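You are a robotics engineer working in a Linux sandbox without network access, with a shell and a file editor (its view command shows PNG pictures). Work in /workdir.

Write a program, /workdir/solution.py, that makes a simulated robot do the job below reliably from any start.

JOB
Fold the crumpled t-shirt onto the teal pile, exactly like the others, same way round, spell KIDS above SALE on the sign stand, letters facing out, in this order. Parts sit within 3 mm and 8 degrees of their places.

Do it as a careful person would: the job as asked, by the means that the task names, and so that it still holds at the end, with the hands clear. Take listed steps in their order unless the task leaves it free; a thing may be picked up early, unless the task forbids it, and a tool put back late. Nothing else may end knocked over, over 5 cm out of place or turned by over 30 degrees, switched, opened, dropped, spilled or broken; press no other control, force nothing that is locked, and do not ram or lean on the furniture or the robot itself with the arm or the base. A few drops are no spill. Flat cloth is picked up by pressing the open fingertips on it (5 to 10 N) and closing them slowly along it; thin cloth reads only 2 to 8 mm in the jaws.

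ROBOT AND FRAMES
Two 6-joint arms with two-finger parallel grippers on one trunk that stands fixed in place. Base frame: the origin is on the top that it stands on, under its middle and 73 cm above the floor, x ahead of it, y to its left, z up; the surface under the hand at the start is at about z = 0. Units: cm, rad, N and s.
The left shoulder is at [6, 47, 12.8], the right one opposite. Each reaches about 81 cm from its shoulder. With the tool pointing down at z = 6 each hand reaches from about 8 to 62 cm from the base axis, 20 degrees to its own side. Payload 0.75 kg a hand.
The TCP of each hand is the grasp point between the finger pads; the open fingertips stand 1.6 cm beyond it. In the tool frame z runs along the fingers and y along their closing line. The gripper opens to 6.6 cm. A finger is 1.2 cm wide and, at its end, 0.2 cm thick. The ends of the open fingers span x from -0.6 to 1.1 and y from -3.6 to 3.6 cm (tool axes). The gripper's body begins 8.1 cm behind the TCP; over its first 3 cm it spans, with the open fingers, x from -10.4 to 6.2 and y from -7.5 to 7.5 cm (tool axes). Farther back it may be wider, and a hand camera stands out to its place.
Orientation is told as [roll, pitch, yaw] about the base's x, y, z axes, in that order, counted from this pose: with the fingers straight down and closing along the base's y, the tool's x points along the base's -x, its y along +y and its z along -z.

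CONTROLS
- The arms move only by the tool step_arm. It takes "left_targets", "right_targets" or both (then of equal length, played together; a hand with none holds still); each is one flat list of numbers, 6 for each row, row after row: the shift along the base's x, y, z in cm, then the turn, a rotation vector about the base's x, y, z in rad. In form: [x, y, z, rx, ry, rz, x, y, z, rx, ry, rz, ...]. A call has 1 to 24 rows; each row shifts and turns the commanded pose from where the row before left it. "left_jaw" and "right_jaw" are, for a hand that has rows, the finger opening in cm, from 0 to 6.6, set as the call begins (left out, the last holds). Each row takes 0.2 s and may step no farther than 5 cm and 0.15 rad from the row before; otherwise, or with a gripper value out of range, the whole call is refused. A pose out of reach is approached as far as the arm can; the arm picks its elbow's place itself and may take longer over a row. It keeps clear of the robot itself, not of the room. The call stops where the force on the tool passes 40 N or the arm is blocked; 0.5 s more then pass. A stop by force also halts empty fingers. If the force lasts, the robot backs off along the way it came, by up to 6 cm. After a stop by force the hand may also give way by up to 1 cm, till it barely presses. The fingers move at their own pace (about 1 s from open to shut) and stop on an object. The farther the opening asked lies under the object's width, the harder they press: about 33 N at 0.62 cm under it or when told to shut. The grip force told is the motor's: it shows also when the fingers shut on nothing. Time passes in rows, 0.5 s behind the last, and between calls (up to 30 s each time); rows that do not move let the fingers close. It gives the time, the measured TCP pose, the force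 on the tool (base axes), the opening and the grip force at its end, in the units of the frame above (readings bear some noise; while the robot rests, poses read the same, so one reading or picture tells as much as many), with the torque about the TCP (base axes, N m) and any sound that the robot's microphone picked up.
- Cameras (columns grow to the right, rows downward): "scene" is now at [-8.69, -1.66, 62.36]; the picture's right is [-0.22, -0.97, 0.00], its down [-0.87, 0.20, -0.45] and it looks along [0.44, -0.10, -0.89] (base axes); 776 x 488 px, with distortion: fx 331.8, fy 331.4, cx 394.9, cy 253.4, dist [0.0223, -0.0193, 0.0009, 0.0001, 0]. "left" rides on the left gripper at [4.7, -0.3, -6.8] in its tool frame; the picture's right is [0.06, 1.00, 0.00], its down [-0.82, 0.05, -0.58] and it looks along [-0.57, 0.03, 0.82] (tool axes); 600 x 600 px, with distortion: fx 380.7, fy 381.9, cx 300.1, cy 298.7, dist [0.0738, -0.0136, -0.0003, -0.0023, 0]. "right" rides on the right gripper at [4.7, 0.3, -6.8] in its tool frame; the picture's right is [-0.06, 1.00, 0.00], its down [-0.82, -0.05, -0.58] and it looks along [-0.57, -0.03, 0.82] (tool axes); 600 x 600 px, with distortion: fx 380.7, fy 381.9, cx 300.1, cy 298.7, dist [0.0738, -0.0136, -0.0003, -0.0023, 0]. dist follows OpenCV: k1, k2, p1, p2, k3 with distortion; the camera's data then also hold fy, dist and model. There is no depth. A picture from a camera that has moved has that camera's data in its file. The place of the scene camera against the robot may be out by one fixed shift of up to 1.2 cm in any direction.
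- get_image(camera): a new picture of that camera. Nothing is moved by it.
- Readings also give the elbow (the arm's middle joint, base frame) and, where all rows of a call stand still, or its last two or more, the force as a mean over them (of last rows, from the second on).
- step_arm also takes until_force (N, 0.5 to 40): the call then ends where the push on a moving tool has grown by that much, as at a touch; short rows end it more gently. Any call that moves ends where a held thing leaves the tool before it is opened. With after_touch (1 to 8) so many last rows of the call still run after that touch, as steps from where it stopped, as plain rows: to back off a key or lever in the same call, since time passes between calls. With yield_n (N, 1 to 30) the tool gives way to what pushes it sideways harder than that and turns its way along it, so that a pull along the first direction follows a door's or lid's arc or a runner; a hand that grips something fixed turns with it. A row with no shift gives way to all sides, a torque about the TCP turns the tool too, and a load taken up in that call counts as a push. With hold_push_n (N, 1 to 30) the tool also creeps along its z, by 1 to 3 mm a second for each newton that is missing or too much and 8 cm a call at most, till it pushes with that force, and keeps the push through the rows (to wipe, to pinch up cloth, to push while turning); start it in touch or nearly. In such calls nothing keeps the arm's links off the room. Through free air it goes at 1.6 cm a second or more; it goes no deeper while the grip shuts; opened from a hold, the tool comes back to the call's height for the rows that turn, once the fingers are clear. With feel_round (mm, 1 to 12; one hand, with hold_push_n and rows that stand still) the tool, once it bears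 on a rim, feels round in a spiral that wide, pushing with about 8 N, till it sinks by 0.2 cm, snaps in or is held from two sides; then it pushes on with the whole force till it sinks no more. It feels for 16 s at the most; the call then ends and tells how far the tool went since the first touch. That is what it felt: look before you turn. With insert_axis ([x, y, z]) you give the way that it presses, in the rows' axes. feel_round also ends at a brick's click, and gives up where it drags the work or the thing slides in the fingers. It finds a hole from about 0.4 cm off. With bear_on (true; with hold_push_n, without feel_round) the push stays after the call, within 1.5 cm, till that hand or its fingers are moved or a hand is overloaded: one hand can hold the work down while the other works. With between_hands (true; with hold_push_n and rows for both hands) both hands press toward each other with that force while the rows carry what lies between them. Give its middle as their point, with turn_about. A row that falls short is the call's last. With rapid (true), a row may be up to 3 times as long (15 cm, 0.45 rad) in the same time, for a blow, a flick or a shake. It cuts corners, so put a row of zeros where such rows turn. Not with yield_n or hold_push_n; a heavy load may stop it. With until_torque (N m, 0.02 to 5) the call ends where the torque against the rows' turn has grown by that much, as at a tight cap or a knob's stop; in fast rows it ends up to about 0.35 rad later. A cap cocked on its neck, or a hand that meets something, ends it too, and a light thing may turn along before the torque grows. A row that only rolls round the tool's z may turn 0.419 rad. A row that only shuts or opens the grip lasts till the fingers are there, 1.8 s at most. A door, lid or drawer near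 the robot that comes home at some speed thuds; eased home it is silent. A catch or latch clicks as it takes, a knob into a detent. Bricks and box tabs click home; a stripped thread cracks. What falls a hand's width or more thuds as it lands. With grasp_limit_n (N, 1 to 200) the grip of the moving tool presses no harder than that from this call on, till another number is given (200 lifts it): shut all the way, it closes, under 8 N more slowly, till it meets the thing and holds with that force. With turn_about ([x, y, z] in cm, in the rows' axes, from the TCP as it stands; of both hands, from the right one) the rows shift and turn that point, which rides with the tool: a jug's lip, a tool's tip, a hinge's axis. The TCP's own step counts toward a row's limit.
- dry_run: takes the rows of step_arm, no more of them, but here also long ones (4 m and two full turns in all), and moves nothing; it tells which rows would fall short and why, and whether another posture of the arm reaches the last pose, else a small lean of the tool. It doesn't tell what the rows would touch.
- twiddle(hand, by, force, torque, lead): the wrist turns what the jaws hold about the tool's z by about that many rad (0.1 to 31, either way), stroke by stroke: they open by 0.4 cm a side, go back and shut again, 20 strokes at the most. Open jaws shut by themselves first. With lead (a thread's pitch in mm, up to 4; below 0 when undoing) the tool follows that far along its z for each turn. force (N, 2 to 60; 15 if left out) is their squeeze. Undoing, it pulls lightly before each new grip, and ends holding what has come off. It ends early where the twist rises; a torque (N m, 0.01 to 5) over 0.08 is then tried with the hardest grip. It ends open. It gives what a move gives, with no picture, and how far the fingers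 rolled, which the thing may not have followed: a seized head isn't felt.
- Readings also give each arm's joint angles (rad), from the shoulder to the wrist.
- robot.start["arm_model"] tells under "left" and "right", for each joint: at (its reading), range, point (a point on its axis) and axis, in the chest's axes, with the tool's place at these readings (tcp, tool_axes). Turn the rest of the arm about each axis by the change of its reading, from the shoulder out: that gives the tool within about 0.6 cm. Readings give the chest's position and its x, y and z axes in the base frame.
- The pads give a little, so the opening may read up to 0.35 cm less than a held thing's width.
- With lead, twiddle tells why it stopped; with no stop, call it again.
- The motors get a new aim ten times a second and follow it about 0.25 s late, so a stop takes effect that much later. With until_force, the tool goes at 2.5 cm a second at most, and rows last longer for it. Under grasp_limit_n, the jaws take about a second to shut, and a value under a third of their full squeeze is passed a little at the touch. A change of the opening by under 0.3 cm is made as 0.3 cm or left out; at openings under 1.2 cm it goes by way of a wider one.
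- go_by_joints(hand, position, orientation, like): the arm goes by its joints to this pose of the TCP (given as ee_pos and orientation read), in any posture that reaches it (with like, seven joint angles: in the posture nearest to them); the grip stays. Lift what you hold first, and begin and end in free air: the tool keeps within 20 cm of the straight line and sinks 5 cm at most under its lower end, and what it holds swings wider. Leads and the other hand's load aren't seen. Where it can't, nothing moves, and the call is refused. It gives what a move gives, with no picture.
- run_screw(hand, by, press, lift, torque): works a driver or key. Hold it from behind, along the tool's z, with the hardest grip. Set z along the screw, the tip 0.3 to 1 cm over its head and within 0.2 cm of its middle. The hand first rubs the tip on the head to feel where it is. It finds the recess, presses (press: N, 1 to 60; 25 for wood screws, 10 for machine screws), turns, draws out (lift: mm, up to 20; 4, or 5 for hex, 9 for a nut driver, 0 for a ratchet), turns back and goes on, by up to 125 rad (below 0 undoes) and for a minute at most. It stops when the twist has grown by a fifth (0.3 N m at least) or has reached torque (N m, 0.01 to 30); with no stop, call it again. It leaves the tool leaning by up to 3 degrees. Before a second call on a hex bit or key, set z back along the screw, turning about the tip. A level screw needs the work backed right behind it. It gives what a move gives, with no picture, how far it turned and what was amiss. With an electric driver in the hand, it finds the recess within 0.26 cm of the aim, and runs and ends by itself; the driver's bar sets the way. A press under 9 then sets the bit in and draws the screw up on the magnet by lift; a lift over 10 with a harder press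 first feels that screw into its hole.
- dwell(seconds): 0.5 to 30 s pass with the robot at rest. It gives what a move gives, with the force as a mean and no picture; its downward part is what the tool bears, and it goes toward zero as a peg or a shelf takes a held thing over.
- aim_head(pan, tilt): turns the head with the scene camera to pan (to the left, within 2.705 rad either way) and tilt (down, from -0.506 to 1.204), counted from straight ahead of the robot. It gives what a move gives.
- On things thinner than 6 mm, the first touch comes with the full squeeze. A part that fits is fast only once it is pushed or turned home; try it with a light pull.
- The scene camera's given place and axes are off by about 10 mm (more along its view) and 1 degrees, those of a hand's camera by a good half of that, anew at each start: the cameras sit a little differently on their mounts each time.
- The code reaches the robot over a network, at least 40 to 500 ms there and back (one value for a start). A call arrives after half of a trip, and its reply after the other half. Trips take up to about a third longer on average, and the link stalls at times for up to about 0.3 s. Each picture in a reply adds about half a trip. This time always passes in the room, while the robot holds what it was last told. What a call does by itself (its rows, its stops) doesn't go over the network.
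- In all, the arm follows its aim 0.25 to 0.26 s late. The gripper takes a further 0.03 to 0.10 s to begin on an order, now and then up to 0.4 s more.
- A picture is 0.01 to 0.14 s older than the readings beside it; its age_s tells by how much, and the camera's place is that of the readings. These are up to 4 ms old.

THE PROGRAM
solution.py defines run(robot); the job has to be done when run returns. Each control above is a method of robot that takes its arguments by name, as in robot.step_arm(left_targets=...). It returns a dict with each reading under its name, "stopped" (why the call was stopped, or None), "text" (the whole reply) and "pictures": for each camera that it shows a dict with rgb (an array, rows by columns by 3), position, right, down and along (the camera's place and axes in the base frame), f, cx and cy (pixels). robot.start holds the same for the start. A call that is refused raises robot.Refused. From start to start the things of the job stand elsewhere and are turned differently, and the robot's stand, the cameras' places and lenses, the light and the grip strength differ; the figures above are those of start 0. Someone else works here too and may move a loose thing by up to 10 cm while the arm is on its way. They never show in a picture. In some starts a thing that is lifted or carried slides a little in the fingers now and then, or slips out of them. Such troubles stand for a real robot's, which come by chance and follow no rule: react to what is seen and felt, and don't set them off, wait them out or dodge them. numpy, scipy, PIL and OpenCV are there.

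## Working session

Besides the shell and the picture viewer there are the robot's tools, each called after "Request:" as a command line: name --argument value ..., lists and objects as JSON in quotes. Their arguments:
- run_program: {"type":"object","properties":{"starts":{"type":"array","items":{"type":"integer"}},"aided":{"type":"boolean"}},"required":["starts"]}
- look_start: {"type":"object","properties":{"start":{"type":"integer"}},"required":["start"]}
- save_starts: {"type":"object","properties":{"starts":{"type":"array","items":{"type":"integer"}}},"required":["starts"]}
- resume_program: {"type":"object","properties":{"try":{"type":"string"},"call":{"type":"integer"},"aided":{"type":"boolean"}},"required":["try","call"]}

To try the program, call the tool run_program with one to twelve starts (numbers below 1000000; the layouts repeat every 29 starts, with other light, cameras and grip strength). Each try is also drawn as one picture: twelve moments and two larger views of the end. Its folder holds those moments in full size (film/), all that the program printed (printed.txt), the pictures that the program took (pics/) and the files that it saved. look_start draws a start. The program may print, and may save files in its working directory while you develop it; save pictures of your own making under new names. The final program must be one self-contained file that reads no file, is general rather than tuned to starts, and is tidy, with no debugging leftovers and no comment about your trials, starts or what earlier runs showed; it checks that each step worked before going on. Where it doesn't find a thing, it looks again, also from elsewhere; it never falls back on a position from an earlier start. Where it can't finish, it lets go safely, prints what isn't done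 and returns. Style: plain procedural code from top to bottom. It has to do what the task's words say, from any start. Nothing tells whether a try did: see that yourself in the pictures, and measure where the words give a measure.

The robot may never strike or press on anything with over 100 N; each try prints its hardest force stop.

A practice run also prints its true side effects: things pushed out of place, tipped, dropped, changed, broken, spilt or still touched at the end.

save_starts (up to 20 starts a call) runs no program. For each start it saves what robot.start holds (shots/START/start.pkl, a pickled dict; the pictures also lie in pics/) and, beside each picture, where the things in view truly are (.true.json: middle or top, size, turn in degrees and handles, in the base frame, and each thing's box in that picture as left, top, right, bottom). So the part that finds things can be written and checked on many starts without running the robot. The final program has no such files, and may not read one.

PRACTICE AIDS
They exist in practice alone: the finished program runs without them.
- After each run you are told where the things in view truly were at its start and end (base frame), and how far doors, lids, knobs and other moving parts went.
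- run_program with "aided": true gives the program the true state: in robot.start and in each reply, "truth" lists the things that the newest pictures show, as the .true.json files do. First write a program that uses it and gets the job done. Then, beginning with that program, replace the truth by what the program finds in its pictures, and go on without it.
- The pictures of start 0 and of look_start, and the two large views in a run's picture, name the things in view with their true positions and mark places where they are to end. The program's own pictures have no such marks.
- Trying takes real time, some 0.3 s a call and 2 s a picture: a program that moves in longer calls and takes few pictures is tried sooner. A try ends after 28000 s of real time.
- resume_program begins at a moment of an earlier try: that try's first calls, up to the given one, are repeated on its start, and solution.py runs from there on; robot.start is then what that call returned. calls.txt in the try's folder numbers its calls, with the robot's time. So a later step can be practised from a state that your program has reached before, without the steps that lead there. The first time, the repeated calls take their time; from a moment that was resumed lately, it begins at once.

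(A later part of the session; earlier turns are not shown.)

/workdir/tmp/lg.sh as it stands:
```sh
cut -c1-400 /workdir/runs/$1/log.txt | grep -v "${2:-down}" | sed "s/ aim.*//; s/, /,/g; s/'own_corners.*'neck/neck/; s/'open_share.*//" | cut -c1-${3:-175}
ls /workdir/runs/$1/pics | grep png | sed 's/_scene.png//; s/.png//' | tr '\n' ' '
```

Request:
run_program --starts '[30,31,33,35,38,40,42,45,47,49,51,55]'

```text
start 30: the program ran to its end; ended at 521 s after 295 calls; force stops 0; side effects: sale tee is still touched; picture: runs/053_start30/film.png
truly, at the start (base frame, cm): teal t-shirt middle [30.2, -3.1, 3.0], its own corners (two of the hem, then the upper outer ends) [[31.0, -10.2, 0.2], [30.4, -4.7, 0.1], [40.4, 0.5, 0.1], [22.7, -9.1, 0.1]], the middle of its top edge [32.9, 5.6, 0.4], 20% lying open; sign stand middle [37.5, 26.5, 2.7], turned -90.0 degrees; letter block middle [37.1, -35.7, 2.0], turned -10.0 degrees; letter block middle [33.1, -40.6, 2.0], turned -87.0 degrees; letter block middle [39.9, -45.8, 2.0], turned -99.0 degrees; letter block middle [33.1, -30.2, 2.0], turned -83.0 degrees; letter block middle [25.1, -45.0, 1.5], turned -104.0 degrees; letter block middle [41.1, -34.5, 2.0], turned 168.0 degrees; letter block middle [33.1, -35.4, 2.0], turned -99.0 degrees; letter block middle [39.9, -30.2, 2.0], turned -99.0 degrees; letter tray middle [36.5, -38.0, 0.6], turned -90.0 degrees; orange shorts middle [56.7, -42.9, 3.6], its own corners (two of the hem, then the upper outer ends) [[61.5, -46.9, 0.5], [59.5, -35.9, 0.5], [61.8, -34.2, 3.0], [65.8, -47.2, 0.9]], the middle of its top edge [57.5, -34.4, 4.9], 19% lying open; sorting tub middle [56.5, -42.0, 3.0], turned -90.0 degrees
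truly, at the end (base frame, cm): teal t-shirt middle [35.3, -3.7, 0.6], its own corners (two of the hem, then the upper outer ends) [[56.5, 9.2, 2.1], [56.4, -18.1, 1.6], [25.2, -21.0, 0.4], [28.4, 12.2, 0.7]], the middle of its top edge [15.7, -2.6, 0.3], 89% lying open; sign stand middle [8.5, 26.3, 2.7], turned -89.0 degrees; letter block middle [37.1, -35.7, 2.0], turned -10.0 degrees; letter block middle [33.1, -40.6, 2.0], turned -87.0 degrees; letter block middle [39.9, -45.8, 2.0], turned -99.0 degrees; letter block middle [33.1, -30.2, 2.0], turned -83.0 degrees; letter block middle [25.1, -45.0, 1.5], turned -104.0 degrees; letter block middle [41.1, -34.5, 2.0], turned 168.0 degrees; letter block middle [33.1, -35.4, 2.0], turned -99.0 degrees; letter block middle [39.9, -30.2, 2.0], turned -99.0 degrees; sorting tub middle [56.5, -42.0, 3.0], turned -90.0 degrees; orange shorts middle [56.7, -42.9, 3.6], its own corners (two of the hem, then the upper outer ends) [[61.5, -46.9, 0.5], [59.5, -35.9, 0.5], [61.8, -34.2, 3.0], [65.8, -47.2, 0.9]], the middle of its top edge [57.5, -34.4, 4.9], 19% lying open; letter tray middle [36.5, -38.0, 0.6], turned -90.0 degrees; sorting tub middle [58.5, 39.4, 3.0], turned -98.0 degrees; folded teal t-shirt middle [31.8, 46.0, 1.0], turned -90.0 degrees; folded teal t-shirt middle [31.4, 46.3, 3.1], turned -88.0 degrees

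start 31: the program crashed; ended at 26 s after 28 calls; force stops 0; side effects: none; picture: runs/053_start31/film.png
truly, at the start (base frame, cm): teal t-shirt middle [32.8, -4.9, 3.0], its own corners (two of the hem, then the upper outer ends) [[32.0, 2.2, 0.2], [32.6, -3.3, 0.1], [22.6, -8.5, 0.1], [40.3, 1.1, 0.1]], the middle of its top edge [30.1, -13.6, 0.4], 20% lying open; sign stand middle [36.2, 26.0, 2.7], turned -88.0 degrees; letter block middle [38.3, -35.1, 2.0], turned -72.0 degrees; letter block middle [33.1, -40.6, 2.0], turned -87.0 degrees; letter block middle [39.9, -45.8, 2.0], turned -99.0 degrees; letter block middle [33.1, -30.2, 2.0], turned -83.0 degrees; letter block middle [25.9, -41.1, 1.5], turned -35.0 degrees; letter block middle [37.7, -39.8, 2.0], turned 96.0 degrees; letter block middle [33.1, -35.4, 2.0], turned -99.0 degrees; letter block middle [39.9, -30.2, 2.0], turned -99.0 degrees; letter tray middle [36.5, -38.0, 0.6], turned -90.0 degrees; orange shorts middle [56.7, -42.9, 3.6], its own corners (two of the hem, then the upper outer ends) [[61.5, -46.9, 0.5], [59.5, -35.9, 0.5], [61.8, -34.2, 3.0], [65.8, -47.2, 0.9]], the middle of its top edge [57.5, -34.4, 4.9], 19% lying open; sorting tub middle [56.5, -42.0, 3.0], turned -90.0 degrees
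truly, at the end (base frame, cm): teal t-shirt middle [32.8, -4.9, 3.0], its own corners (two of the hem, then the upper outer ends) [[32.0, 2.2, 0.2], [32.6, -3.3, 0.1], [22.6, -8.5, 0.1], [40.3, 1.1, 0.1]], the middle of its top edge [30.1, -13.6, 0.4], 20% lying open; sign stand middle [36.2, 26.0, 2.7], turned -88.0 degrees; letter block middle [38.3, -35.1, 2.0], turned -72.0 degrees; letter block middle [33.1, -40.6, 2.0], turned -87.0 degrees; letter block middle [39.9, -45.8, 2.0], turned -99.0 degrees; letter block middle [33.1, -30.2, 2.0], turned -83.0 degrees; letter block middle [25.9, -41.1, 1.5], turned -35.0 degrees; letter block middle [37.7, -39.8, 2.0], turned 96.0 degrees; letter block middle [33.1, -35.4, 2.0], turned -99.0 degrees; letter block middle [39.9, -30.2, 2.0], turned -99.0 degrees; folded teal t-shirt middle [32.3, 46.3, 3.1], turned -89.0 degrees; folded teal t-shirt middle [32.5, 45.9, 1.0], turned -90.0 degrees; letter tray middle [36.5, -38.0, 0.6], turned -90.0 degrees; orange shorts middle [56.7, -42.9, 3.6], its own corners (two of the hem, then the upper outer ends) [[61.5, -46.9, 0.5], [59.5, -35.9, 0.5], [61.8, -34.2, 3.0], [65.8, -47.2, 0.9]], the middle of its top edge [57.5, -34.4, 4.9], 19% lying open; sorting tub middle [56.5, -42.0, 3.0], turned -90.0 degrees
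Traceback (most recent call last):
  File "solution.py", line 1163, in run
    home = S['pile'] = find(see_pile, 'the pile')
                       ~~~~^^^^^^^^^^^^^^^^^^^^^^
  File "solution.py", line 505, in find
    raise Trouble('cannot find ' + name)
<run_path>.Trouble: cannot find the pile

start 33: the program ran to its end; ended at 521 s after 317 calls; force stops 1, the hardest at 45 N; side effects: sale tee is still touched; picture: runs/053_start33/film.png
truly, at the start (base frame, cm): teal t-shirt middle [32.8, -9.9, 3.0], its own corners (two of the hem, then the upper outer ends) [[32.0, -2.8, 0.2], [32.6, -8.3, 0.1], [22.6, -13.5, 0.1], [40.3, -3.9, 0.1]], the middle of its top edge [30.1, -18.6, 0.4], 20% lying open; sign stand middle [35.6, 16.6, 2.7], turned 31.0 degrees; letter block middle [39.9, -40.4, 2.0], turned -87.0 degrees; letter block middle [33.1, -45.6, 2.0], turned -87.0 degrees; letter block middle [39.9, -50.8, 2.0], turned -99.0 degrees; letter block middle [33.1, -35.2, 2.0], turned -83.0 degrees; letter block middle [24.9, -48.5, 1.5], turned 22.0 degrees; letter block middle [37.1, -45.5, 2.0], turned -132.0 degrees; letter block middle [31.6, -40.3, 2.0], turned -120.0 degrees; letter block middle [39.9, -35.2, 2.0], turned -99.0 degrees; folded teal t-shirt middle [32.0, 41.8, 3.1], turned -89.0 degrees; folded teal t-shirt middle [32.3, 41.4, 1.0], turned -90.0 degrees; sorting tub middle [59.9, 34.8, 3.0], turned -92.0 degrees; letter tray middle [36.5, -43.0, 0.6], turned -90.0 degrees; orange shorts middle [56.7, -47.9, 3.6], its own corners (two of the hem, then the upper outer ends) [[61.5, -51.9, 0.5], [59.5, -40.9, 0.5], [61.8, -39.2, 3.0], [65.8, -52.2, 0.9]], the middle of its top edge [57.5, -39.4, 4.9],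 19% lying open; sorting tub middle [56.5, -47.0, 3.0], turned -90.0 degrees
truly, at the end (base frame, cm): teal t-shirt middle [50.0, -4.0, 1.7], its own corners (two of the hem, then the upper outer ends) [[56.5, -2.4, 0.9], [53.8, -6.2, 1.2], [53.2, -11.9, 1.5], [49.3, -0.7, 2.5]], the middle of its top edge [62.2, -2.6, 0.2], 28% lying open; sign stand middle [7.9, 25.7, 2.7], turned -90.0 degrees; letter block middle [39.9, -40.4, 2.0], turned -87.0 degrees; letter block middle [33.1, -45.6, 2.0], turned -87.0 degrees; letter block middle [39.9, -50.8, 2.0], turned -99.0 degrees; letter block middle [33.1, -35.2, 2.0], turned -83.0 degrees; letter block middle [24.9, -48.5, 1.5], turned 22.0 degrees; letter block middle [37.1, -45.5, 2.0], turned -132.0 degrees; letter block middle [31.6, -40.3, 2.0], turned -120.0 degrees; letter block middle [39.9, -35.2, 2.0], turned -99.0 degrees; letter tray middle [36.5, -43.0, 0.6], turned -90.0 degrees; sorting tub middle [59.9, 34.8, 3.0], turned -92.0 degrees; folded teal t-shirt middle [32.3, 41.4, 1.0], turned -90.0 degrees; folded teal t-shirt middle [32.0, 41.8, 3.1], turned -89.0 degrees; orange shorts middle [56.7, -47.9, 3.6], its own corners (two of the hem, then the upper outer ends) [[61.5, -51.9, 0.5], [59.5, -40.9, 0.5], [61.8, -39.2, 3.0], [65.8, -52.2, 0.9]], the middle of its top edge [57.5, -39.4, 4.9], 19% lying open; sorting tub middle [56.5, -47.0, 3.0], turned -90.0 degrees

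start 35: the program ran to its end; ended at 425 s after 277 calls; force stops 0; side effects: sale tee pile was pushed out of place; picture: runs/053_start35/film.png
truly, at the start (base frame, cm): teal t-shirt middle [32.8, -9.9, 3.0], its own corners (two of the hem, then the upper outer ends) [[32.0, -2.8, 0.2], [32.6, -8.3, 0.1], [22.6, -13.5, 0.1], [40.3, -3.9, 0.1]], the middle of its top edge [30.1, -18.6, 0.4], 20% lying open; sign stand middle [33.5, 22.6, 2.7], turned -178.0 degrees; letter block middle [39.9, -40.4, 2.0], turned -87.0 degrees; letter block middle [33.1, -45.6, 2.0], turned -87.0 degrees; letter block middle [39.9, -50.8, 2.0], turned -99.0 degrees; letter block middle [33.1, -35.2, 2.0], turned -83.0 degrees; letter block middle [25.1, -48.3, 1.5], turned 51.0 degrees; letter block middle [39.9, -45.6, 2.0], turned -83.0 degrees; letter block middle [33.1, -40.4, 2.0], turned -99.0 degrees; letter block middle [39.9, -35.2, 2.0], turned -99.0 degrees; folded teal t-shirt middle [31.7, 41.2, 3.1], turned -85.0 degrees; folded teal t-shirt middle [32.1, 41.0, 1.0], turned -87.0 degrees; sorting tub middle [61.2, 32.3, 3.0], turned -95.0 degrees; letter tray middle [36.5, -43.0, 0.6], turned -90.0 degrees
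truly, at the end (base frame, cm): teal t-shirt middle [28.6, 43.9, 5.1], its own corners (two of the hem, then the upper outer ends) [[33.0, 44.1, 5.3], [33.1, 38.9, 4.9], [36.8, 35.5, 4.3], [29.9, 48.2, 5.8]], the middle of its top edge [41.0, 46.1, 4.3], 30% lying open; sign stand middle [9.1, 27.0, 2.7], turned -88.0 degrees; letter block middle [39.9, -40.4, 2.0], turned -87.0 degrees; letter block middle [33.1, -45.6, 2.0], turned -87.0 degrees; letter block middle [39.9, -50.8, 2.0], turned -99.0 degrees; letter block middle [33.1, -35.2, 2.0], turned -83.0 degrees; letter block middle [25.1, -48.3, 1.5], turned 51.0 degrees; letter block middle [39.9, -45.6, 2.0], turned -83.0 degrees; letter block middle [33.1, -40.4, 2.0], turned -99.0 degrees; letter block middle [39.9, -35.2, 2.0], turned -99.0 degrees; folded teal t-shirt middle [32.6, 41.3, 3.1], turned -85.0 degrees; folded teal t-shirt middle [33.0, 33.4, 1.0], turned -95.0 degrees; letter tray middle [36.5, -43.0, 0.6], turned -90.0 degrees; orange shorts middle [56.7, -47.9, 3.6], its own corners (two of the hem, then the upper outer ends) [[61.5, -51.9, 0.5], [59.5, -40.9, 0.5], [61.8, -39.2, 3.0], [65.8, -52.2, 0.9]], the middle of its top edge [57.5, -39.4, 4.9], 19% lying open

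start 38: the program ran to its end; ended at 521 s after 252 calls; force stops 0; side effects: sale tee is still touched; picture: runs/053_start38/film.png
truly, at the start (base frame, cm): teal t-shirt middle [30.2, -3.1, 3.0], its own corners (two of the hem, then the upper outer ends) [[31.0, -10.2, 0.2], [30.4, -4.7, 0.1], [40.4, 0.5, 0.1], [22.7, -9.1, 0.1]], the middle of its top edge [32.9, 5.6, 0.4], 20% lying open; sign stand middle [32.6, 25.3, 2.7], turned -70.0 degrees; letter block middle [39.9, -35.4, 2.0], turned -87.0 degrees; letter block middle [33.1, -40.6, 2.0], turned -87.0 degrees; letter block middle [39.9, -45.8, 2.0], turned -99.0 degrees; letter block middle [33.1, -30.2, 2.0], turned -83.0 degrees; letter block middle [25.6, -36.3, 1.5], turned 43.0 degrees; letter block middle [39.9, -40.6, 2.0], turned -83.0 degrees; letter block middle [33.1, -35.4, 2.0], turned -99.0 degrees; letter block middle [39.9, -30.2, 2.0], turned -99.0 degrees; letter tray middle [36.5, -38.0, 0.6], turned -90.0 degrees; orange shorts middle [56.7, -42.9, 3.6], its own corners (two of the hem, then the upper outer ends) [[61.5, -46.9, 0.5], [59.5, -35.9, 0.5], [61.8, -34.2, 3.0], [65.8, -47.2, 0.9]], the middle of its top edge [57.5, -34.4, 4.9], 19% lying open; sorting tub middle [56.5, -42.0, 3.0], turned -90.0 degrees
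truly, at the end (base frame, cm): teal t-shirt middle [30.9, -6.1, 0.9], its own corners (two of the hem, then the upper outer ends) [[19.9, 15.1, 1.4], [37.2, 11.5, 0.1], [39.7, -20.5, 0.1], [33.3, -13.3, 1.0]], the middle of its top edge [26.4, -23.6, 1.9], 61% lying open; sign stand middle [9.8, 27.3, 2.7], turned -92.0 degrees; letter block middle [36.7, -30.5, 2.0], turned -100.0 degrees; letter block middle [30.2, -35.5, 2.0], turned -83.0 degrees; letter block middle [37.4, -40.2, 2.0], turned -95.0 degrees; letter block middle [28.8, -25.3, 2.0], turned -67.0 degrees; letter block middle [25.0, -36.1, 1.5], turned 49.0 degrees; letter block middle [37.0, -35.0, 2.0], turned -79.0 degrees; letter block middle [29.9, -30.3, 2.0], turned -95.0 degrees; letter block middle [38.7, -28.2, 2.0], turned -86.0 degrees; letter tray middle [33.5, -32.7, 0.6], turned -86.0 degrees; sorting tub middle [56.5, -42.0, 3.0], turned -90.0 degrees; orange shorts middle [56.7, -42.9, 3.6], its own corners (two of the hem, then the upper outer ends) [[61.5, -46.9, 0.5], [59.5, -35.9, 0.5], [61.8, -34.2, 3.0], [65.8, -47.2, 0.9]], the middle of its top edge [57.5, -34.4, 4.9], 19% lying open; folded teal t-shirt middle [32.5, 45.9, 1.0], turned -90.0 degrees; folded teal t-shirt middle [32.3, 46.3, 3.1], turned -89.0 degrees

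start 40: the program ran to its end; ended at 522 s after 272 calls; force stops 0; side effects: sale tee pile was pushed out of place; sale tee pile is still touched; picture: runs/053_start40/film.png
truly, at the start (base frame, cm): teal t-shirt middle [30.2, 1.9, 3.0], its own corners (two of the hem, then the upper outer ends) [[31.0, -5.2, 0.2], [30.4, 0.3, 0.1], [40.4, 5.5, 0.1], [22.7, -4.1, 0.1]], the middle of its top edge [32.9, 10.6, 0.4], 20% lying open; sign stand middle [37.8, 27.8, 2.7], turned 92.0 degrees; letter block middle [39.9, -30.4, 2.0], turned -87.0 degrees; letter block middle [33.1, -35.6, 2.0], turned -87.0 degrees; letter block middle [39.9, -40.8, 2.0], turned -99.0 degrees; letter block middle [33.1, -25.2, 2.0], turned -83.0 degrees; letter block middle [25.6, -32.3, 1.5], turned -73.0 degrees; letter block middle [39.9, -35.6, 2.0], turned -83.0 degrees; letter block middle [34.6, -31.1, 2.0], turned 84.0 degrees; letter block middle [39.9, -25.2, 2.0], turned -99.0 degrees; letter tray middle [36.5, -33.0, 0.6], turned -90.0 degrees; orange shorts middle [56.7, -37.9, 3.6], its own corners (two of the hem, then the upper outer ends) [[61.5, -41.9, 0.5], [59.5, -30.9, 0.5], [61.8, -29.2, 3.0], [65.8, -42.2, 0.9]], the middle of its top edge [57.5, -29.4, 4.9], 19% lying open; sorting tub middle [56.5, -37.0, 3.0], turned -90.0 degrees
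truly, at the end (base frame, cm): teal t-shirt middle [50.8, 1.4, 1.8], its own corners (two of the hem, then the upper outer ends) [[55.0, 12.3, 0.2], [49.6, -2.3, 2.2], [56.3, 0.0, 0.6], [49.2, 5.1, 2.2]], the middle of its top edge [62.1, 4.3, 0.2], 29% lying open; sign stand middle [9.3, 26.7, 2.7], turned -91.0 degrees; letter block middle [39.1, -27.4, 2.0], turned -90.0 degrees; letter block middle [32.1, -32.4, 2.0], turned -90.0 degrees; letter block middle [38.6, -37.8, 2.0], turned -102.0 degrees; letter block middle [32.5, -22.0, 2.0], turned -86.0 degrees; letter block middle [25.6, -32.3, 1.5], turned -73.0 degrees; letter block middle [38.9, -32.6, 2.0], turned -86.0 degrees; letter block middle [33.8, -27.9, 2.0], turned 82.0 degrees; letter block middle [39.3, -22.2, 2.0], turned -102.0 degrees; folded teal t-shirt middle [29.5, 32.0, 3.1], turned -102.0 degrees; folded teal t-shirt middle [29.6, 31.1, 1.0], turned -103.0 degrees; sorting tub middle [57.3, 37.5, 3.0], turned -90.0 degrees; letter tray middle [35.6, -29.9, 0.6], turned -93.0 degrees; orange shorts middle [56.7, -37.9, 3.6], its own corners (two of the hem, then the upper outer ends) [[61.5, -41.9, 0.5], [59.5, -30.9, 0.5], [61.8, -29.2, 3.0], [65.8, -42.2, 0.9]], the middle of its top edge [57.5, -29.4, 4.9], 19% lying open

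start 42: the program ran to its end; ended at 520 s after 282 calls; force stops 0; side effects: sale tee pile was pushed out of place; sale tee is still touched; picture: runs/053_start42/film.png
truly, at the start (base frame, cm): teal t-shirt middle [30.2, -3.1, 3.0], its own corners (two of the hem, then the upper outer ends) [[31.0, -10.2, 0.2], [30.4, -4.7, 0.1], [40.4, 0.5, 0.1], [22.7, -9.1, 0.1]], the middle of its top edge [32.9, 5.6, 0.4], 20% lying open; sign stand middle [34.5, 23.2, 2.7], turned -134.0 degrees; letter block middle [39.9, -35.4, 2.0], turned -87.0 degrees; letter block middle [33.1, -40.6, 2.0], turned -87.0 degrees; letter block middle [39.9, -45.8, 2.0], turned -99.0 degrees; letter block middle [33.1, -30.2, 2.0], turned -83.0 degrees; letter block middle [25.3, -38.2, 1.5], turned -114.0 degrees; letter block middle [39.9, -40.6, 2.0], turned -83.0 degrees; letter block middle [33.1, -35.4, 2.0], turned -99.0 degrees; letter block middle [39.9, -30.2, 2.0], turned -99.0 degrees; letter tray middle [36.5, -38.0, 0.6], turned -90.0 degrees; orange shorts middle [56.7, -42.9, 3.6], its own corners (two of the hem, then the upper outer ends) [[61.5, -46.9, 0.5], [59.5, -35.9, 0.5], [61.8, -34.2, 3.0], [65.8, -47.2, 0.9]], the middle of its top edge [57.5, -34.4, 4.9], 19% lying open; sorting tub middle [56.5, -42.0, 3.0], turned -90.0 degrees
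truly, at the end (base frame, cm): teal t-shirt middle [50.8, -3.1, 1.5], its own corners (two of the hem, then the upper outer ends) [[57.0, -2.6, 1.9], [53.5, -6.1, 1.6], [54.9, -7.0, 1.8], [51.8, 3.3, 1.4]], the middle of its top edge [62.2, -0.6, 0.2], 28% lying open; sign stand middle [9.0, 26.9, 2.7], turned -89.0 degrees; letter block middle [39.9, -35.4, 2.0], turned -87.0 degrees; letter block middle [33.1, -40.6, 2.0], turned -87.0 degrees; letter block middle [39.9, -45.8, 2.0], turned -99.0 degrees; letter block middle [33.1, -30.2, 2.0], turned -83.0 degrees; letter block middle [25.3, -38.2, 1.5], turned -114.0 degrees; letter block middle [39.9, -40.6, 2.0], turned -83.0 degrees; letter block middle [33.1, -35.4, 2.0], turned -99.0 degrees; letter block middle [39.9, -30.2, 2.0], turned -99.0 degrees; folded teal t-shirt middle [27.2, -5.0, 3.1], turned -84.0 degrees; folded teal t-shirt middle [27.7, -4.8, 1.0], turned -83.0 degrees; letter tray middle [36.5, -38.0, 0.6], turned -90.0 degrees; sorting tub middle [56.5, -42.0, 3.0], turned -90.0 degrees; orange shorts middle [56.7, -42.9, 3.6], its own corners (two of the hem, then the upper outer ends) [[61.5, -46.9, 0.5], [59.5, -35.9, 0.5], [61.8, -34.2, 3.0], [65.8, -47.2, 0.9]], the middle of its top edge [57.5, -34.4, 4.9], 19% lying open; sorting tub middle [59.6, 36.6, 3.0], turned -87.0 degrees

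start 45: the program ran to its end; ended at 521 s after 329 calls; force stops 0; side effects: sale tee is still touched; picture: runs/053_start45/film.png
truly, at the start (base frame, cm): teal t-shirt middle [32.8, -9.9, 3.0], its own corners (two of the hem, then the upper outer ends) [[32.0, -2.8, 0.2], [32.6, -8.3, 0.1], [22.6, -13.5, 0.1], [40.3, -3.9, 0.1]], the middle of its top edge [30.1, -18.6, 0.4], 20% lying open; sign stand middle [32.7, 20.8, 2.7], turned -10.0 degrees; letter block middle [38.5, -38.8, 2.0], turned -87.0 degrees; letter block middle [31.7, -44.0, 2.0], turned -87.0 degrees; letter block middle [38.6, -49.2, 2.0], turned -99.0 degrees; letter block middle [31.7, -33.6, 2.0], turned -83.0 degrees; letter block middle [26.4, -44.6, 1.5], turned 115.0 degrees; letter block middle [35.8, -43.5, 2.0], turned 44.0 degrees; letter block middle [31.7, -38.8, 2.0], turned -99.0 degrees; letter block middle [38.5, -33.6, 2.0], turned -99.0 degrees; folded teal t-shirt middle [32.1, 41.2, 3.1], turned -89.0 degrees; folded teal t-shirt middle [32.4, 40.8, 1.0], turned -90.0 degrees; letter tray middle [35.1, -41.4, 0.6], turned -90.0 degrees; sorting tub middle [58.0, 33.0, 3.0], turned -93.0 degrees; orange shorts middle [56.7, -47.9, 3.6], its own corners (two of the hem, then the upper outer ends) [[61.5, -51.9, 0.5], [59.5, -40.9, 0.5], [61.8, -39.2, 3.0], [65.8, -52.2, 0.9]], the middle of its top edge [57.5, -39.4, 4.9], 19% lying open; sorting tub middle [56.5, -47.0, 3.0], turned -90.0 degrees
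truly, at the end (base frame, cm): teal t-shirt middle [28.5, -14.1, 3.5], its own corners (two of the hem, then the upper outer ends) [[33.2, -16.5, 0.5], [34.5, 6.1, 0.2], [33.1, -2.2, 0.1], [18.7, -29.7, 13.0]], the middle of its top edge [29.2, -20.3, 0.5], 31% lying open; sign stand middle [9.1, 27.2, 2.7], turned -91.0 degrees; letter block middle [38.6, -49.2, 2.0], turned -99.0 degrees; letter block middle [31.7, -33.6, 2.0], turned -83.0 degrees; letter block middle [26.4, -44.6, 1.5], turned 115.0 degrees; letter block middle [31.7, -38.8, 2.0], turned -99.0 degrees; letter block middle [38.5, -33.6, 2.0], turned -99.0 degrees; letter tray middle [35.1, -41.4, 0.6], turned -90.0 degrees; folded teal t-shirt middle [32.4, 40.8, 1.0], turned -90.0 degrees; folded teal t-shirt middle [32.1, 41.2, 3.1], turned -89.0 degrees; sorting tub middle [58.0, 33.9, 3.0], turned -93.0 degrees; sorting tub middle [56.5, -47.0, 3.0], turned -90.0 degrees; orange shorts middle [56.7, -47.9, 3.6], its own corners (two of the hem, then the upper outer ends) [[61.5, -51.9, 0.5], [59.5, -40.9, 0.5], [61.8, -39.2, 3.0], [65.8, -52.2, 0.9]], the middle of its top edge [57.5, -39.4, 4.9], 19% lying open

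start 47: the program ran to its end; ended at 521 s after 315 calls; force stops 0; side effects: sale tee is still touched; picture: runs/053_start47/film.png
truly, at the start (base frame, cm): teal t-shirt middle [30.2, -8.1, 3.0], its own corners (two of the hem, then the upper outer ends) [[31.0, -15.2, 0.2], [30.4, -9.7, 0.1], [40.4, -4.5, 0.1], [22.7, -14.1, 0.1]], the middle of its top edge [32.9, 0.6, 0.4], 20% lying open; sign stand middle [34.7, 16.5, 2.7], turned 3.0 degrees; letter block middle [39.9, -40.4, 2.0], turned -87.0 degrees; letter block middle [33.1, -45.6, 2.0], turned -87.0 degrees; letter block middle [39.9, -50.8, 2.0], turned -99.0 degrees; letter block middle [33.1, -35.2, 2.0], turned -83.0 degrees; letter block middle [26.8, -43.9, 1.5], turned 32.0 degrees; letter block middle [39.9, -45.6, 2.0], turned -83.0 degrees; letter block middle [33.1, -40.4, 2.0], turned -99.0 degrees; letter block middle [39.9, -35.2, 2.0], turned -99.0 degrees; folded teal t-shirt middle [31.3, 40.5, 3.1], turned -81.0 degrees; folded teal t-shirt middle [31.7, 40.6, 1.0], turned -82.0 degrees; letter tray middle [36.5, -43.0, 0.6], turned -90.0 degrees; sorting tub middle [58.6, 36.0, 3.0], turned -90.0 degrees; orange shorts middle [56.7, -47.9, 3.6], its own corners (two of the hem, then the upper outer ends) [[61.5, -51.9, 0.5], [59.5, -40.9, 0.5], [61.8, -39.2, 3.0], [65.8, -52.2, 0.9]], the middle of its top edge [57.5, -39.4, 4.9], 19% lying open; sorting tub middle [56.5, -47.0, 3.0], turned -90.0 degrees
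truly, at the end (base frame, cm): teal t-shirt middle [26.5, -6.4, 1.4], its own corners (two of the hem, then the upper outer ends) [[17.7, 17.9, 2.0], [31.2, 2.9, 0.2], [26.5, -21.7, 0.3], [43.1, -5.9, 1.2]], the middle of its top edge [23.1, -21.7, 0.2], 43% lying open; sign stand middle [9.6, 27.0, 2.7], turned -89.0 degrees; letter block middle [39.9, -50.8, 2.0], turned -99.0 degrees; letter block middle [26.8, -43.9, 1.5], turned 32.0 degrees; letter block middle [33.1, -40.4, 2.0], turned -99.0 degrees; letter block middle [39.9, -35.2, 2.0], turned -99.0 degrees; folded teal t-shirt middle [31.7, 40.6, 1.0], turned -82.0 degrees; folded teal t-shirt middle [31.3, 40.5, 3.1], turned -81.0 degrees; letter tray middle [36.5, -43.0, 0.6], turned -90.0 degrees; sorting tub middle [58.6, 36.0, 3.0], turned -90.0 degrees; sorting tub middle [56.5, -47.0, 3.0], turned -90.0 degrees; orange shorts middle [56.7, -47.9, 3.6], its own corners (two of the hem, then the upper outer ends) [[61.5, -51.9, 0.5], [59.5, -40.9, 0.5], [61.8, -39.2, 3.0], [65.8, -52.2, 0.9]], the middle of its top edge [57.5, -39.4, 4.9], 19% lying open

start 49: the program ran to its end; ended at 477 s after 318 calls; force stops 0; side effects: none; picture: runs/053_start49/film.png
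truly, at the start (base frame, cm): teal t-shirt middle [27.8, -4.9, 3.0], its own corners (two of the hem, then the upper outer ends) [[27.0, 2.2, 0.2], [27.6, -3.3, 0.1], [17.6, -8.5, 0.1], [35.3, 1.1, 0.1]], the middle of its top edge [25.1, -13.6, 0.4], 20% lying open; sign stand middle [32.5, 26.5, 2.7], turned -90.0 degrees; letter block middle [34.9, -35.4, 2.0], turned -87.0 degrees; letter block middle [28.1, -40.6, 2.0], turned -87.0 degrees; letter block middle [34.9, -45.8, 2.0], turned -99.0 degrees; letter block middle [28.1, -30.2, 2.0], turned -83.0 degrees; letter block middle [20.2, -36.5, 1.5], turned 123.0 degrees; letter block middle [34.9, -40.6, 2.0], turned -83.0 degrees; letter block middle [28.1, -35.4, 2.0], turned -99.0 degrees; letter block middle [34.9, -30.2, 2.0], turned -99.0 degrees; folded teal t-shirt middle [29.2, 47.0, 3.1], turned -89.0 degrees; folded teal t-shirt middle [29.5, 46.5, 1.0], turned -90.0 degrees; sorting tub middle [55.4, 37.7, 3.0], turned -89.0 degrees; letter tray middle [31.5, -38.0, 0.6], turned -90.0 degrees; orange shorts middle [51.7, -42.9, 3.6], its own corners (two of the hem, then the upper outer ends) [[56.5, -46.9, 0.5], [54.5, -35.9, 0.5], [56.8, -34.2, 3.0], [60.8, -47.2, 0.9]], the middle of its top edge [52.5, -34.4, 4.9], 19% lying open; sorting tub middle [51.5, -42.0, 3.0], turned -90.0 degrees
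truly, at the end (base frame, cm): teal t-shirt middle [28.9, 50.7, 5.6], its own corners (two of the hem, then the upper outer ends) [[34.5, 49.5, 5.1], [31.6, 47.6, 6.1], [32.5, 41.1, 4.3], [29.0, 56.5, 6.6]], the middle of its top edge [40.8, 50.1, 4.3], 30% lying open; sign stand middle [9.3, 27.1, 2.7], turned -93.0 degrees; letter block middle [34.9, -35.4, 2.0], turned -87.0 degrees; letter block middle [28.1, -40.6, 2.0], turned -87.0 degrees; letter block middle [34.9, -45.8, 2.0], turned -99.0 degrees; letter block middle [28.1, -30.2, 2.0], turned -83.0 degrees; letter block middle [20.2, -36.5, 1.5], turned 123.0 degrees; letter block middle [34.9, -40.6, 2.0], turned -83.0 degrees; letter block middle [28.1, -35.4, 2.0], turned -99.0 degrees; letter block middle [34.9, -30.2, 2.0], turned -99.0 degrees; folded teal t-shirt middle [30.9, 48.2, 3.1], turned -99.0 degrees; folded teal t-shirt middle [30.6, 46.8, 1.0], turned -95.0 degrees; letter tray middle [31.5, -38.0, 0.6], turned -90.0 degrees; orange shorts middle [51.7, -42.9, 3.6], its own corners (two of the hem, then the upper outer ends) [[56.5, -46.9, 0.5], [54.5, -35.9, 0.5], [56.8, -34.2, 3.0], [60.8, -47.2, 0.9]], the middle of its top edge [52.5, -34.4, 4.9], 19% lying open; sorting tub middle [51.5, -42.0, 3.0], turned -90.0 degrees; sorting tub middle [55.4, 37.7, 3.0], turned -89.0 degrees

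start 51: the program ran to its end; ended at 521 s after 310 calls; force stops 0; side effects: sale tee pile was pushed out of place; picture: runs/053_start51/film.png
truly, at the start (base frame, cm): teal t-shirt middle [30.2, 1.9, 3.0], its own corners (two of the hem, then the upper outer ends) [[31.0, -5.2, 0.2], [30.4, 0.3, 0.1], [40.4, 5.5, 0.1], [22.7, -4.1, 0.1]], the middle of its top edge [32.9, 10.6, 0.4], 20% lying open; sign stand middle [34.1, 31.1, 2.7], turned -95.0 degrees; letter block middle [39.9, -30.7, 2.0], turned -89.0 degrees; letter block middle [32.9, -35.7, 2.0], turned -89.0 degrees; letter block middle [39.5, -41.1, 2.0], turned -101.0 degrees; letter block middle [33.3, -25.3, 2.0], turned -85.0 degrees; letter block middle [26.1, -33.6, 1.5], turned 100.0 degrees; letter block middle [39.7, -35.9, 2.0], turned -85.0 degrees; letter block middle [33.1, -30.5, 2.0], turned -101.0 degrees; letter block middle [40.1, -25.6, 2.0], turned -101.0 degrees; letter tray middle [36.4, -33.2, 0.6], turned -92.0 degrees; orange shorts middle [56.7, -37.9, 3.6], its own corners (two of the hem, then the upper outer ends) [[61.5, -41.9, 0.5], [59.5, -30.9, 0.5], [61.8, -29.2, 3.0], [65.8, -42.2, 0.9]], the middle of its top edge [57.5, -29.4, 4.9], 19% lying open; sorting tub middle [56.5, -37.0, 3.0], turned -90.0 degrees
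truly, at the end (base frame, cm): teal t-shirt middle [28.7, 22.4, 5.7], its own corners (two of the hem, then the upper outer ends) [[36.7, 23.6, 5.3], [31.6, 21.5, 5.5], [30.5, 22.0, 5.3], [30.2, 32.4, 4.0]], the middle of its top edge [40.3, 21.6, 4.3], 29% lying open; sign stand middle [7.9, 26.3, 2.7], turned -91.0 degrees; letter block middle [39.9, -30.7, 2.0], turned -89.0 degrees; letter block middle [32.9, -35.7, 2.0], turned -89.0 degrees; letter block middle [39.5, -41.1, 2.0], turned -101.0 degrees; letter block middle [33.3, -25.3, 2.0], turned -85.0 degrees; letter block middle [26.1, -33.6, 1.5], turned 100.0 degrees; letter block middle [39.7, -35.9, 2.0], turned -85.0 degrees; letter block middle [33.1, -30.5, 2.0], turned -101.0 degrees; letter block middle [40.1, -25.6, 2.0], turned -101.0 degrees; folded teal t-shirt middle [30.5, 21.3, 1.0], turned -97.0 degrees; folded teal t-shirt middle [30.3, 22.1, 3.1], turned -97.0 degrees; letter tray middle [36.4, -33.2, 0.6], turned -92.0 degrees; orange shorts middle [56.7, -37.9, 3.6], its own corners (two of the hem, then the upper outer ends) [[61.5, -41.9, 0.5], [59.5, -30.9, 0.5], [61.8, -29.2, 3.0], [65.8, -42.2, 0.9]], the middle of its top edge [57.5, -29.4, 4.9], 19% lying open; sorting tub middle [56.5, -37.0, 3.0], turned -90.0 degrees

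start 55: the program ran to its end; ended at 522 s after 320 calls; force stops 0; side effects: sale tee pile was pushed out of place; picture: runs/053_start55/film.png
truly, at the start (base frame, cm): teal t-shirt middle [32.8, -9.9, 3.0], its own corners (two of the hem, then the upper outer ends) [[32.0, -2.8, 0.2], [32.6, -8.3, 0.1], [22.6, -13.5, 0.1], [40.3, -3.9, 0.1]], the middle of its top edge [30.1, -18.6, 0.4], 20% lying open; sign stand middle [33.2, 17.3, 2.7], turned -117.0 degrees; letter block middle [39.9, -40.4, 2.0], turned -87.0 degrees; letter block middle [31.8, -46.5, 2.0], turned -101.0 degrees; letter block middle [39.9, -50.8, 2.0], turned -99.0 degrees; letter block middle [33.1, -35.2, 2.0], turned -83.0 degrees; letter block middle [25.7, -51.0, 1.5], turned -146.0 degrees; letter block middle [39.9, -45.6, 2.0], turned -83.0 degrees; letter block middle [32.1, -41.3, 2.0], turned 122.0 degrees; letter block middle [39.9, -35.2, 2.0], turned -99.0 degrees; folded teal t-shirt middle [31.2, 39.7, 3.1], turned -93.0 degrees; folded teal t-shirt middle [31.4, 38.9, 1.0], turned -95.0 degrees; sorting tub middle [60.8, 36.2, 3.0], turned -84.0 degrees; letter tray middle [36.5, -43.0, 0.6], turned -90.0 degrees; orange shorts middle [56.7, -47.9, 3.6], its own corners (two of the hem, then the upper outer ends) [[61.5, -51.9, 0.5], [59.5, -40.9, 0.5], [61.8, -39.2, 3.0], [65.8, -52.2, 0.9]], the middle of its top edge [57.5, -39.4, 4.9], 19% lying open; sorting tub middle [56.5, -47.0, 3.0], turned -90.0 degrees
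truly, at the end (base frame, cm): teal t-shirt middle [31.9, 41.4, 4.5], its own corners (two of the hem, then the upper outer ends) [[38.2, 43.1, 3.8], [33.9, 36.4, 4.7], [38.6, 32.4, 5.2], [33.8, 46.0, 4.7]], the middle of its top edge [45.0, 40.2, 3.1], 31% lying open; sign stand middle [9.6, 26.9, 2.7], turned -96.0 degrees; letter block middle [39.9, -40.4, 2.0], turned -87.0 degrees; letter block middle [31.8, -46.5, 2.0], turned -101.0 degrees; letter block middle [39.9, -50.8, 2.0], turned -99.0 degrees; letter block middle [33.1, -35.2, 2.0], turned -83.0 degrees; letter block middle [25.7, -51.0, 1.5], turned -146.0 degrees; letter block middle [39.9, -45.6, 2.0], turned -83.0 degrees; letter block middle [32.1, -41.3, 2.0], turned 122.0 degrees; letter block middle [39.9, -35.2, 2.0], turned -99.0 degrees; folded teal t-shirt middle [35.1, 39.1, 2.5], turned -101.0 degrees; letter tray middle [36.5, -43.0, 0.6], turned -90.0 degrees; folded teal t-shirt middle [32.0, 26.2, 1.0], turned -112.0 degrees; orange shorts middle [56.7, -47.9, 3.6], its own corners (two of the hem, then the upper outer ends) [[61.5, -51.9, 0.5], [59.5, -40.9, 0.5], [61.8, -39.2, 3.0], [65.8, -52.2, 0.9]], the middle of its top edge [57.5, -39.4, 4.9], 19% lying open
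```

```bash
cd /workdir/tmp; for s in 30 33 35 38 40 42; do echo; echo "=== $s"; sh lg.sh 053_start$s 'down\|nip\|TRUE\|sag\|over\|leg\|start\|touch\|laid\|excess' 150 | grep '^\[' | sed 's/\[\([0-9]*\)\] /\1 /' | tr '\n' '|'; done
```

```text
=== 30
18 pile [32.47,47.02,0.0,-0.01,0.0,0.0] lane -4.0|33 grip [37.45,26.72,-0.02,1.55,-0.02,0.01] 0.79 3.55|47 hem [36.22,-10.62] -0.98 0.56|115 hem [47.91,-0.7] 0.1 0.87|138 hem [47.33,-2.19] 0.03 1.0|143 hem [47.34,-2.17] 0.03 1.0|175 hem [34.57,-16.4] -1.54 0.98|201 pose [22.53,3.06,0.0,-0.24] length 35.09 body 13.69 sleeves 17.27 21.29 tips [-34.6,2.09] [-35.58,-1.94]|210 hem [59.43,-3.79] -0.03 1.01|230 pose [19.97,2.01,0.0,-0.18] length 37.56 body 13.86 sleeves 18.69 24.0 tips [-37.77,2.28] [-37.36,-1.95]|236 hem [58.23,-3.71] -0.03 1.0|298 hem [45.67,-2.04] 0.14 0.86|320 hem [47.19,-5.32] 0.03 0.97|326 hem [47.18,-5.38] 0.03 0.97|346 pose [16.56,-1.33,0.0,-0.09] length 40.95 body 15.47 sleeves 18.06 19.77 tips [-41.17,3.95] [-40.69,-6.05]|351 hem [58.05,-4.5] 0.0 0.99|376 pose [16.94,0.84,0.0,-0.14] length 40.77 body 15.64 sleeves 17.54 20.68 tips [-40.84,4.48] [-40.68,-5.82]|382 hem [58.8,-3.67] -0.03 1.01|403 pose [16.95,-0.19,0.0,-0.12] length 40.42 body 15.45 sleeves 17.42 20.44 tips [-40.61,4.38] [-40.22,-5.84]|409 hem [58.84,-4.44] -0.03 1.0|467 hem [45.58,-2.98] 0.07 0.85|491 hem [46.77,-4.05] 0.03 0.98|496 hem [46.72,-4.0] 0.03 0.98|520 pose [14.44,-1.85,0.0,-0.06] length 42.78 body 15.58 sleeves 17.91 20.15 tips [-42.87,5.09] [-42.68,-5.33]|520 TROUBLE Late()|
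=== 33
18 pile [32.18,41.68,0.0,0.01,0.0,0.0] lane -4.0|31 grip [36.36,18.12,-0.18,-2.59,-0.0,0.08] 0.79 3.57|47 hem [35.96,-18.84] -1.36 0.61|108 hem [41.03,-5.11] -0.14 0.78|136 hem [37.97,-5.86] -0.24 0.71|159 hem [34.65,1.96] 0.45 0.56|188 hem [36.52,10.41] 1.19 0.91|212 hem [46.07,0.72] 0.03 0.97|218 hem [46.05,0.75] 0.03 0.97|242 pose [15.46,-8.96,0.0,0.12] length 41.86 body 15.33 sleeves 23.11 17.67 tips [-41.91,3.98] [-41.79,-5.94]|293 strip [16.3,-8.68,0.0,0.11] 40.49 [7.4,7.7,7.8,7.7,7.8,8.0,8.0,7.6,7.4,8.0,8.3,7.8,7.2,7.9,8.2,8.1,7.9,7.3]|306 STOP stopped in row 5 (left hand): F at 45 N  [] [20.2,-2.53,1.48,-3.0,0.0,-0.15] [22.12,-15.62,1.87,3.29,-0.03,0.15]|310 drift -0.16|326 bundle [51.9,-4.26,0.0,0.07] [21.61,20.16] 0.98 1.9 [1.63,1.37] 0.1|326 sun 12.76 1.01|326 the fold is not neat|330 hem [50.79,5.86] 1.68 0.69|400 hem [48.91,-2.35] 0.03 0.99|405 hem [48.91,-2.37] 0.03 0.99|426 pose [14.19,-4.7,0.0,0.02] length 42.82 body 15.44 sleeves 19.7 19.08 tips [-42.77,4.5] [-42.87,-5.41]|479 strip [14.91,-4.89,0.0,0.01] 41.6 [7.6,7.9,7.8,7.8,8.0,8.0,7.7,7.7,7.7,9.1,8.9,8.4,7.9,7.5,7.3,7.3,7.5,7.8]|496 drift 0.0|512 bundle [51.5,-4.2,0.0,0.03] [21.83,18.55] 1.0 0.76 [3.22,0.85] -0.05|512 sun 11.29 1.05|512 the fold is not neat|516 hem [50.83,5.17] 1.64 0.71|521 TROUBLE Late()|
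=== 35
17 pile [32.28,41.09,0.0,0.08,0.0,0.0] lane -4.0|32 grip [33.19,22.31,0.09,0.01,-0.0,-0.02] 0.78 3.57|47 hem [36.57,-18.95] -1.36 0.61|109 hem [37.45,10.01] 1.12 0.82|132 hem [32.0,15.3] 1.57 0.73|154 hem [35.92,-6.39] -0.42 0.57|179 hem [38.05,12.37] 1.19 0.86|207 hem [49.03,-2.08] 0.03 0.99|212 hem [49.0,-2.05] 0.03 1.0|235 pose [13.81,-6.81,0.0,0.06] length 43.41 body 15.39 sleeves 21.96 19.33 tips [-43.22,4.88] [-43.59,-5.27]|284 strip [14.83,-6.05,0.0,0.04] 41.84 [8.7,8.5,8.4,8.2,8.4,8.3,8.2,8.0,7.8,9.4,9.6,9.1,8.6,8.4,8.3,8.8,8.8,8.7]|300 drift 0.0|316 bundle [52.73,-3.98,0.0,0.0] [23.45,19.8] 0.99 1.26 [2.6,1.21] 0.13|316 sun 12.7 0.76|345 pile [25.95,-2.83,0.0,-0.01] goal [27.01,-4.08,0.0,0.0]|362 shown [2.54,0.22] 0.05|363 shown [1.61,0.0] -0.01|371 shown [0.0,0.21] 0.03|394 pile [31.28,23.14,0.0,-0.19] home [32.28,41.09,0.0,0.08]|422 pile [31.14,41.37,0.0,-0.03] home [32.28,41.09,0.0,0.08]|
=== 38
24 pile [32.48,46.4,0.0,0.01,0.0,0.0] lane -4.0|43 grip [32.46,24.03,0.36,1.97,-0.01,-0.06] 0.77 3.56|58 hem [37.51,-11.77] -0.94 0.58|128 hem [49.59,-2.52] 0.1 0.87|157 hem [51.53,-6.98] -0.07 0.98|163 hem [51.51,-6.92] -0.07 0.98|196 hem [35.14,-15.2] -1.54 0.99|208 the hem cannot be picked up|215 hem [35.29,-15.75] -1.5 0.99|241 pose [21.53,-6.02,0.0,0.06] length 36.01 body 14.69 sleeves 18.23 16.1 tips [-35.77,1.95] [-36.22,-4.17]|251 hem [60.14,-4.37] -0.03 0.98|279 pose [18.34,-1.61,0.0,-0.05] length 38.19 body 14.08 sleeves 16.08 17.72 tips [-38.19,1.9] [-38.2,-1.92]|286 hem [57.85,-3.41] -0.03 0.98|359 hem [42.05,-15.48] -0.38 0.89|387 hem [19.51,-13.11] -3.11 0.71|452 hem [39.47,-14.3] -0.24 0.89|479 hem [20.44,-7.69] -3.07 0.88|510 hem [33.68,-25.72] -1.61 0.83|521 TROUBLE Late()|
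=== 40
22 pile [31.55,49.57,0.0,0.04,0.0,0.0] lane -0.5|38 grip [37.85,27.86,-0.03,-1.5,0.01,-0.01] 0.75 3.53|59 hem [36.49,-6.34] -0.98 0.56|128 hem [47.99,2.37] 0.14 0.85|158 hem [47.69,0.33] 0.07 0.97|164 hem [47.66,0.33] 0.07 0.98|200 hem [34.33,-15.47] -1.54 1.01|211 the hem cannot be picked up|219 hem [34.14,-16.33] -1.5 1.0|247 pose [19.19,1.14,0.0,-0.02] length 37.43 body 15.0 sleeves 16.62 17.65 tips [-37.43,3.96] [-37.42,-3.0]|256 hem [59.3,0.5] 0.0 1.01|280 pose [17.92,1.56,0.0,-0.06] length 38.87 body 15.31 sleeves 17.04 17.37 tips [-38.92,3.71] [-38.82,-4.92]|287 hem [58.46,-0.69] -0.07 1.0|350 hem [47.57,-1.04] 0.03 0.85|376 hem [46.5,-0.44] -0.03 0.98|382 hem [46.49,-0.43] -0.03 0.98|404 pose [15.83,-5.4,0.0,0.14] length 41.64 body 15.26 sleeves 21.73 19.81 tips [-41.44,7.57] [-41.7,-2.72]|463 strip [17.08,-5.28,0.0,0.18] 39.92 [8.5,8.4,8.2,7.7,7.3,7.0,6.9,6.8,8.7,9.3,9.4,9.5,9.6,9.7,9.5,9.1]|482 drift -0.12|500 bundle [53.07,1.21,0.0,0.21] [21.71,19.76] 0.99 0.97 [2.51,-0.32] -0.07|500 sun 11.94 -0.05|522 TROUBLE Late()|
=== 42
21 pile [31.7,45.32,0.0,-0.12,0.0,0.0] lane -4.0|40 grip [34.77,22.9,-0.09,0.8,0.04,0.01] 0.8 3.59|56 hem [35.9,-11.47] -0.98 0.56|126 hem [47.7,-1.41] 0.1 0.87|156 hem [48.65,-5.89] -0.03 0.98|161 hem [48.48,-4.74] 0.03 0.98|196 hem [33.88,-15.59] -1.54 1.0|220 pose [22.32,0.53,0.0,-0.07] length 34.16 body 14.55 sleeves 18.0 20.87 tips [-34.01,3.92] [-34.3,-2.98]|229 hem [58.81,-2.27] -0.03 0.97|256 pose [21.58,1.93,0.0,-0.15] length 36.0 body 14.89 sleeves 17.96 23.51 tips [-35.78,5.74] [-36.2,-4.42]|262 hem [58.65,-3.08] -0.07 1.0|330 hem [47.13,-1.48] 0.07 0.86|355 hem [46.21,-0.8] 0.07 0.97|361 hem [46.17,-0.8] 0.07 0.97|387 pose [15.55,-8.7,0.0,0.13] length 41.88 body 15.44 sleeves 21.54 18.59 tips [-41.51,5.88] [-42.24,-4.07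]|442 strip [16.7,-8.48,0.0,0.13] 40.22 [8.6,8.6,8.5,8.2,8.2,8.1,8.0,7.8,7.4,9.2,9.0,8.7,8.4,8.3,8.3,8.1,8.1,7.8]|461 drift -0.28|478 bundle [51.96,-2.97,0.0,0.14] [21.07,19.45] 1.0 0.74 [1.63,0.19] 0.1|478 sun 12.48 -0.18|512 pile [26.64,-5.09,0.0,0.13] goal [27.67,-6.44,0.0,0.14]|520 TROUBLE Late()|
```

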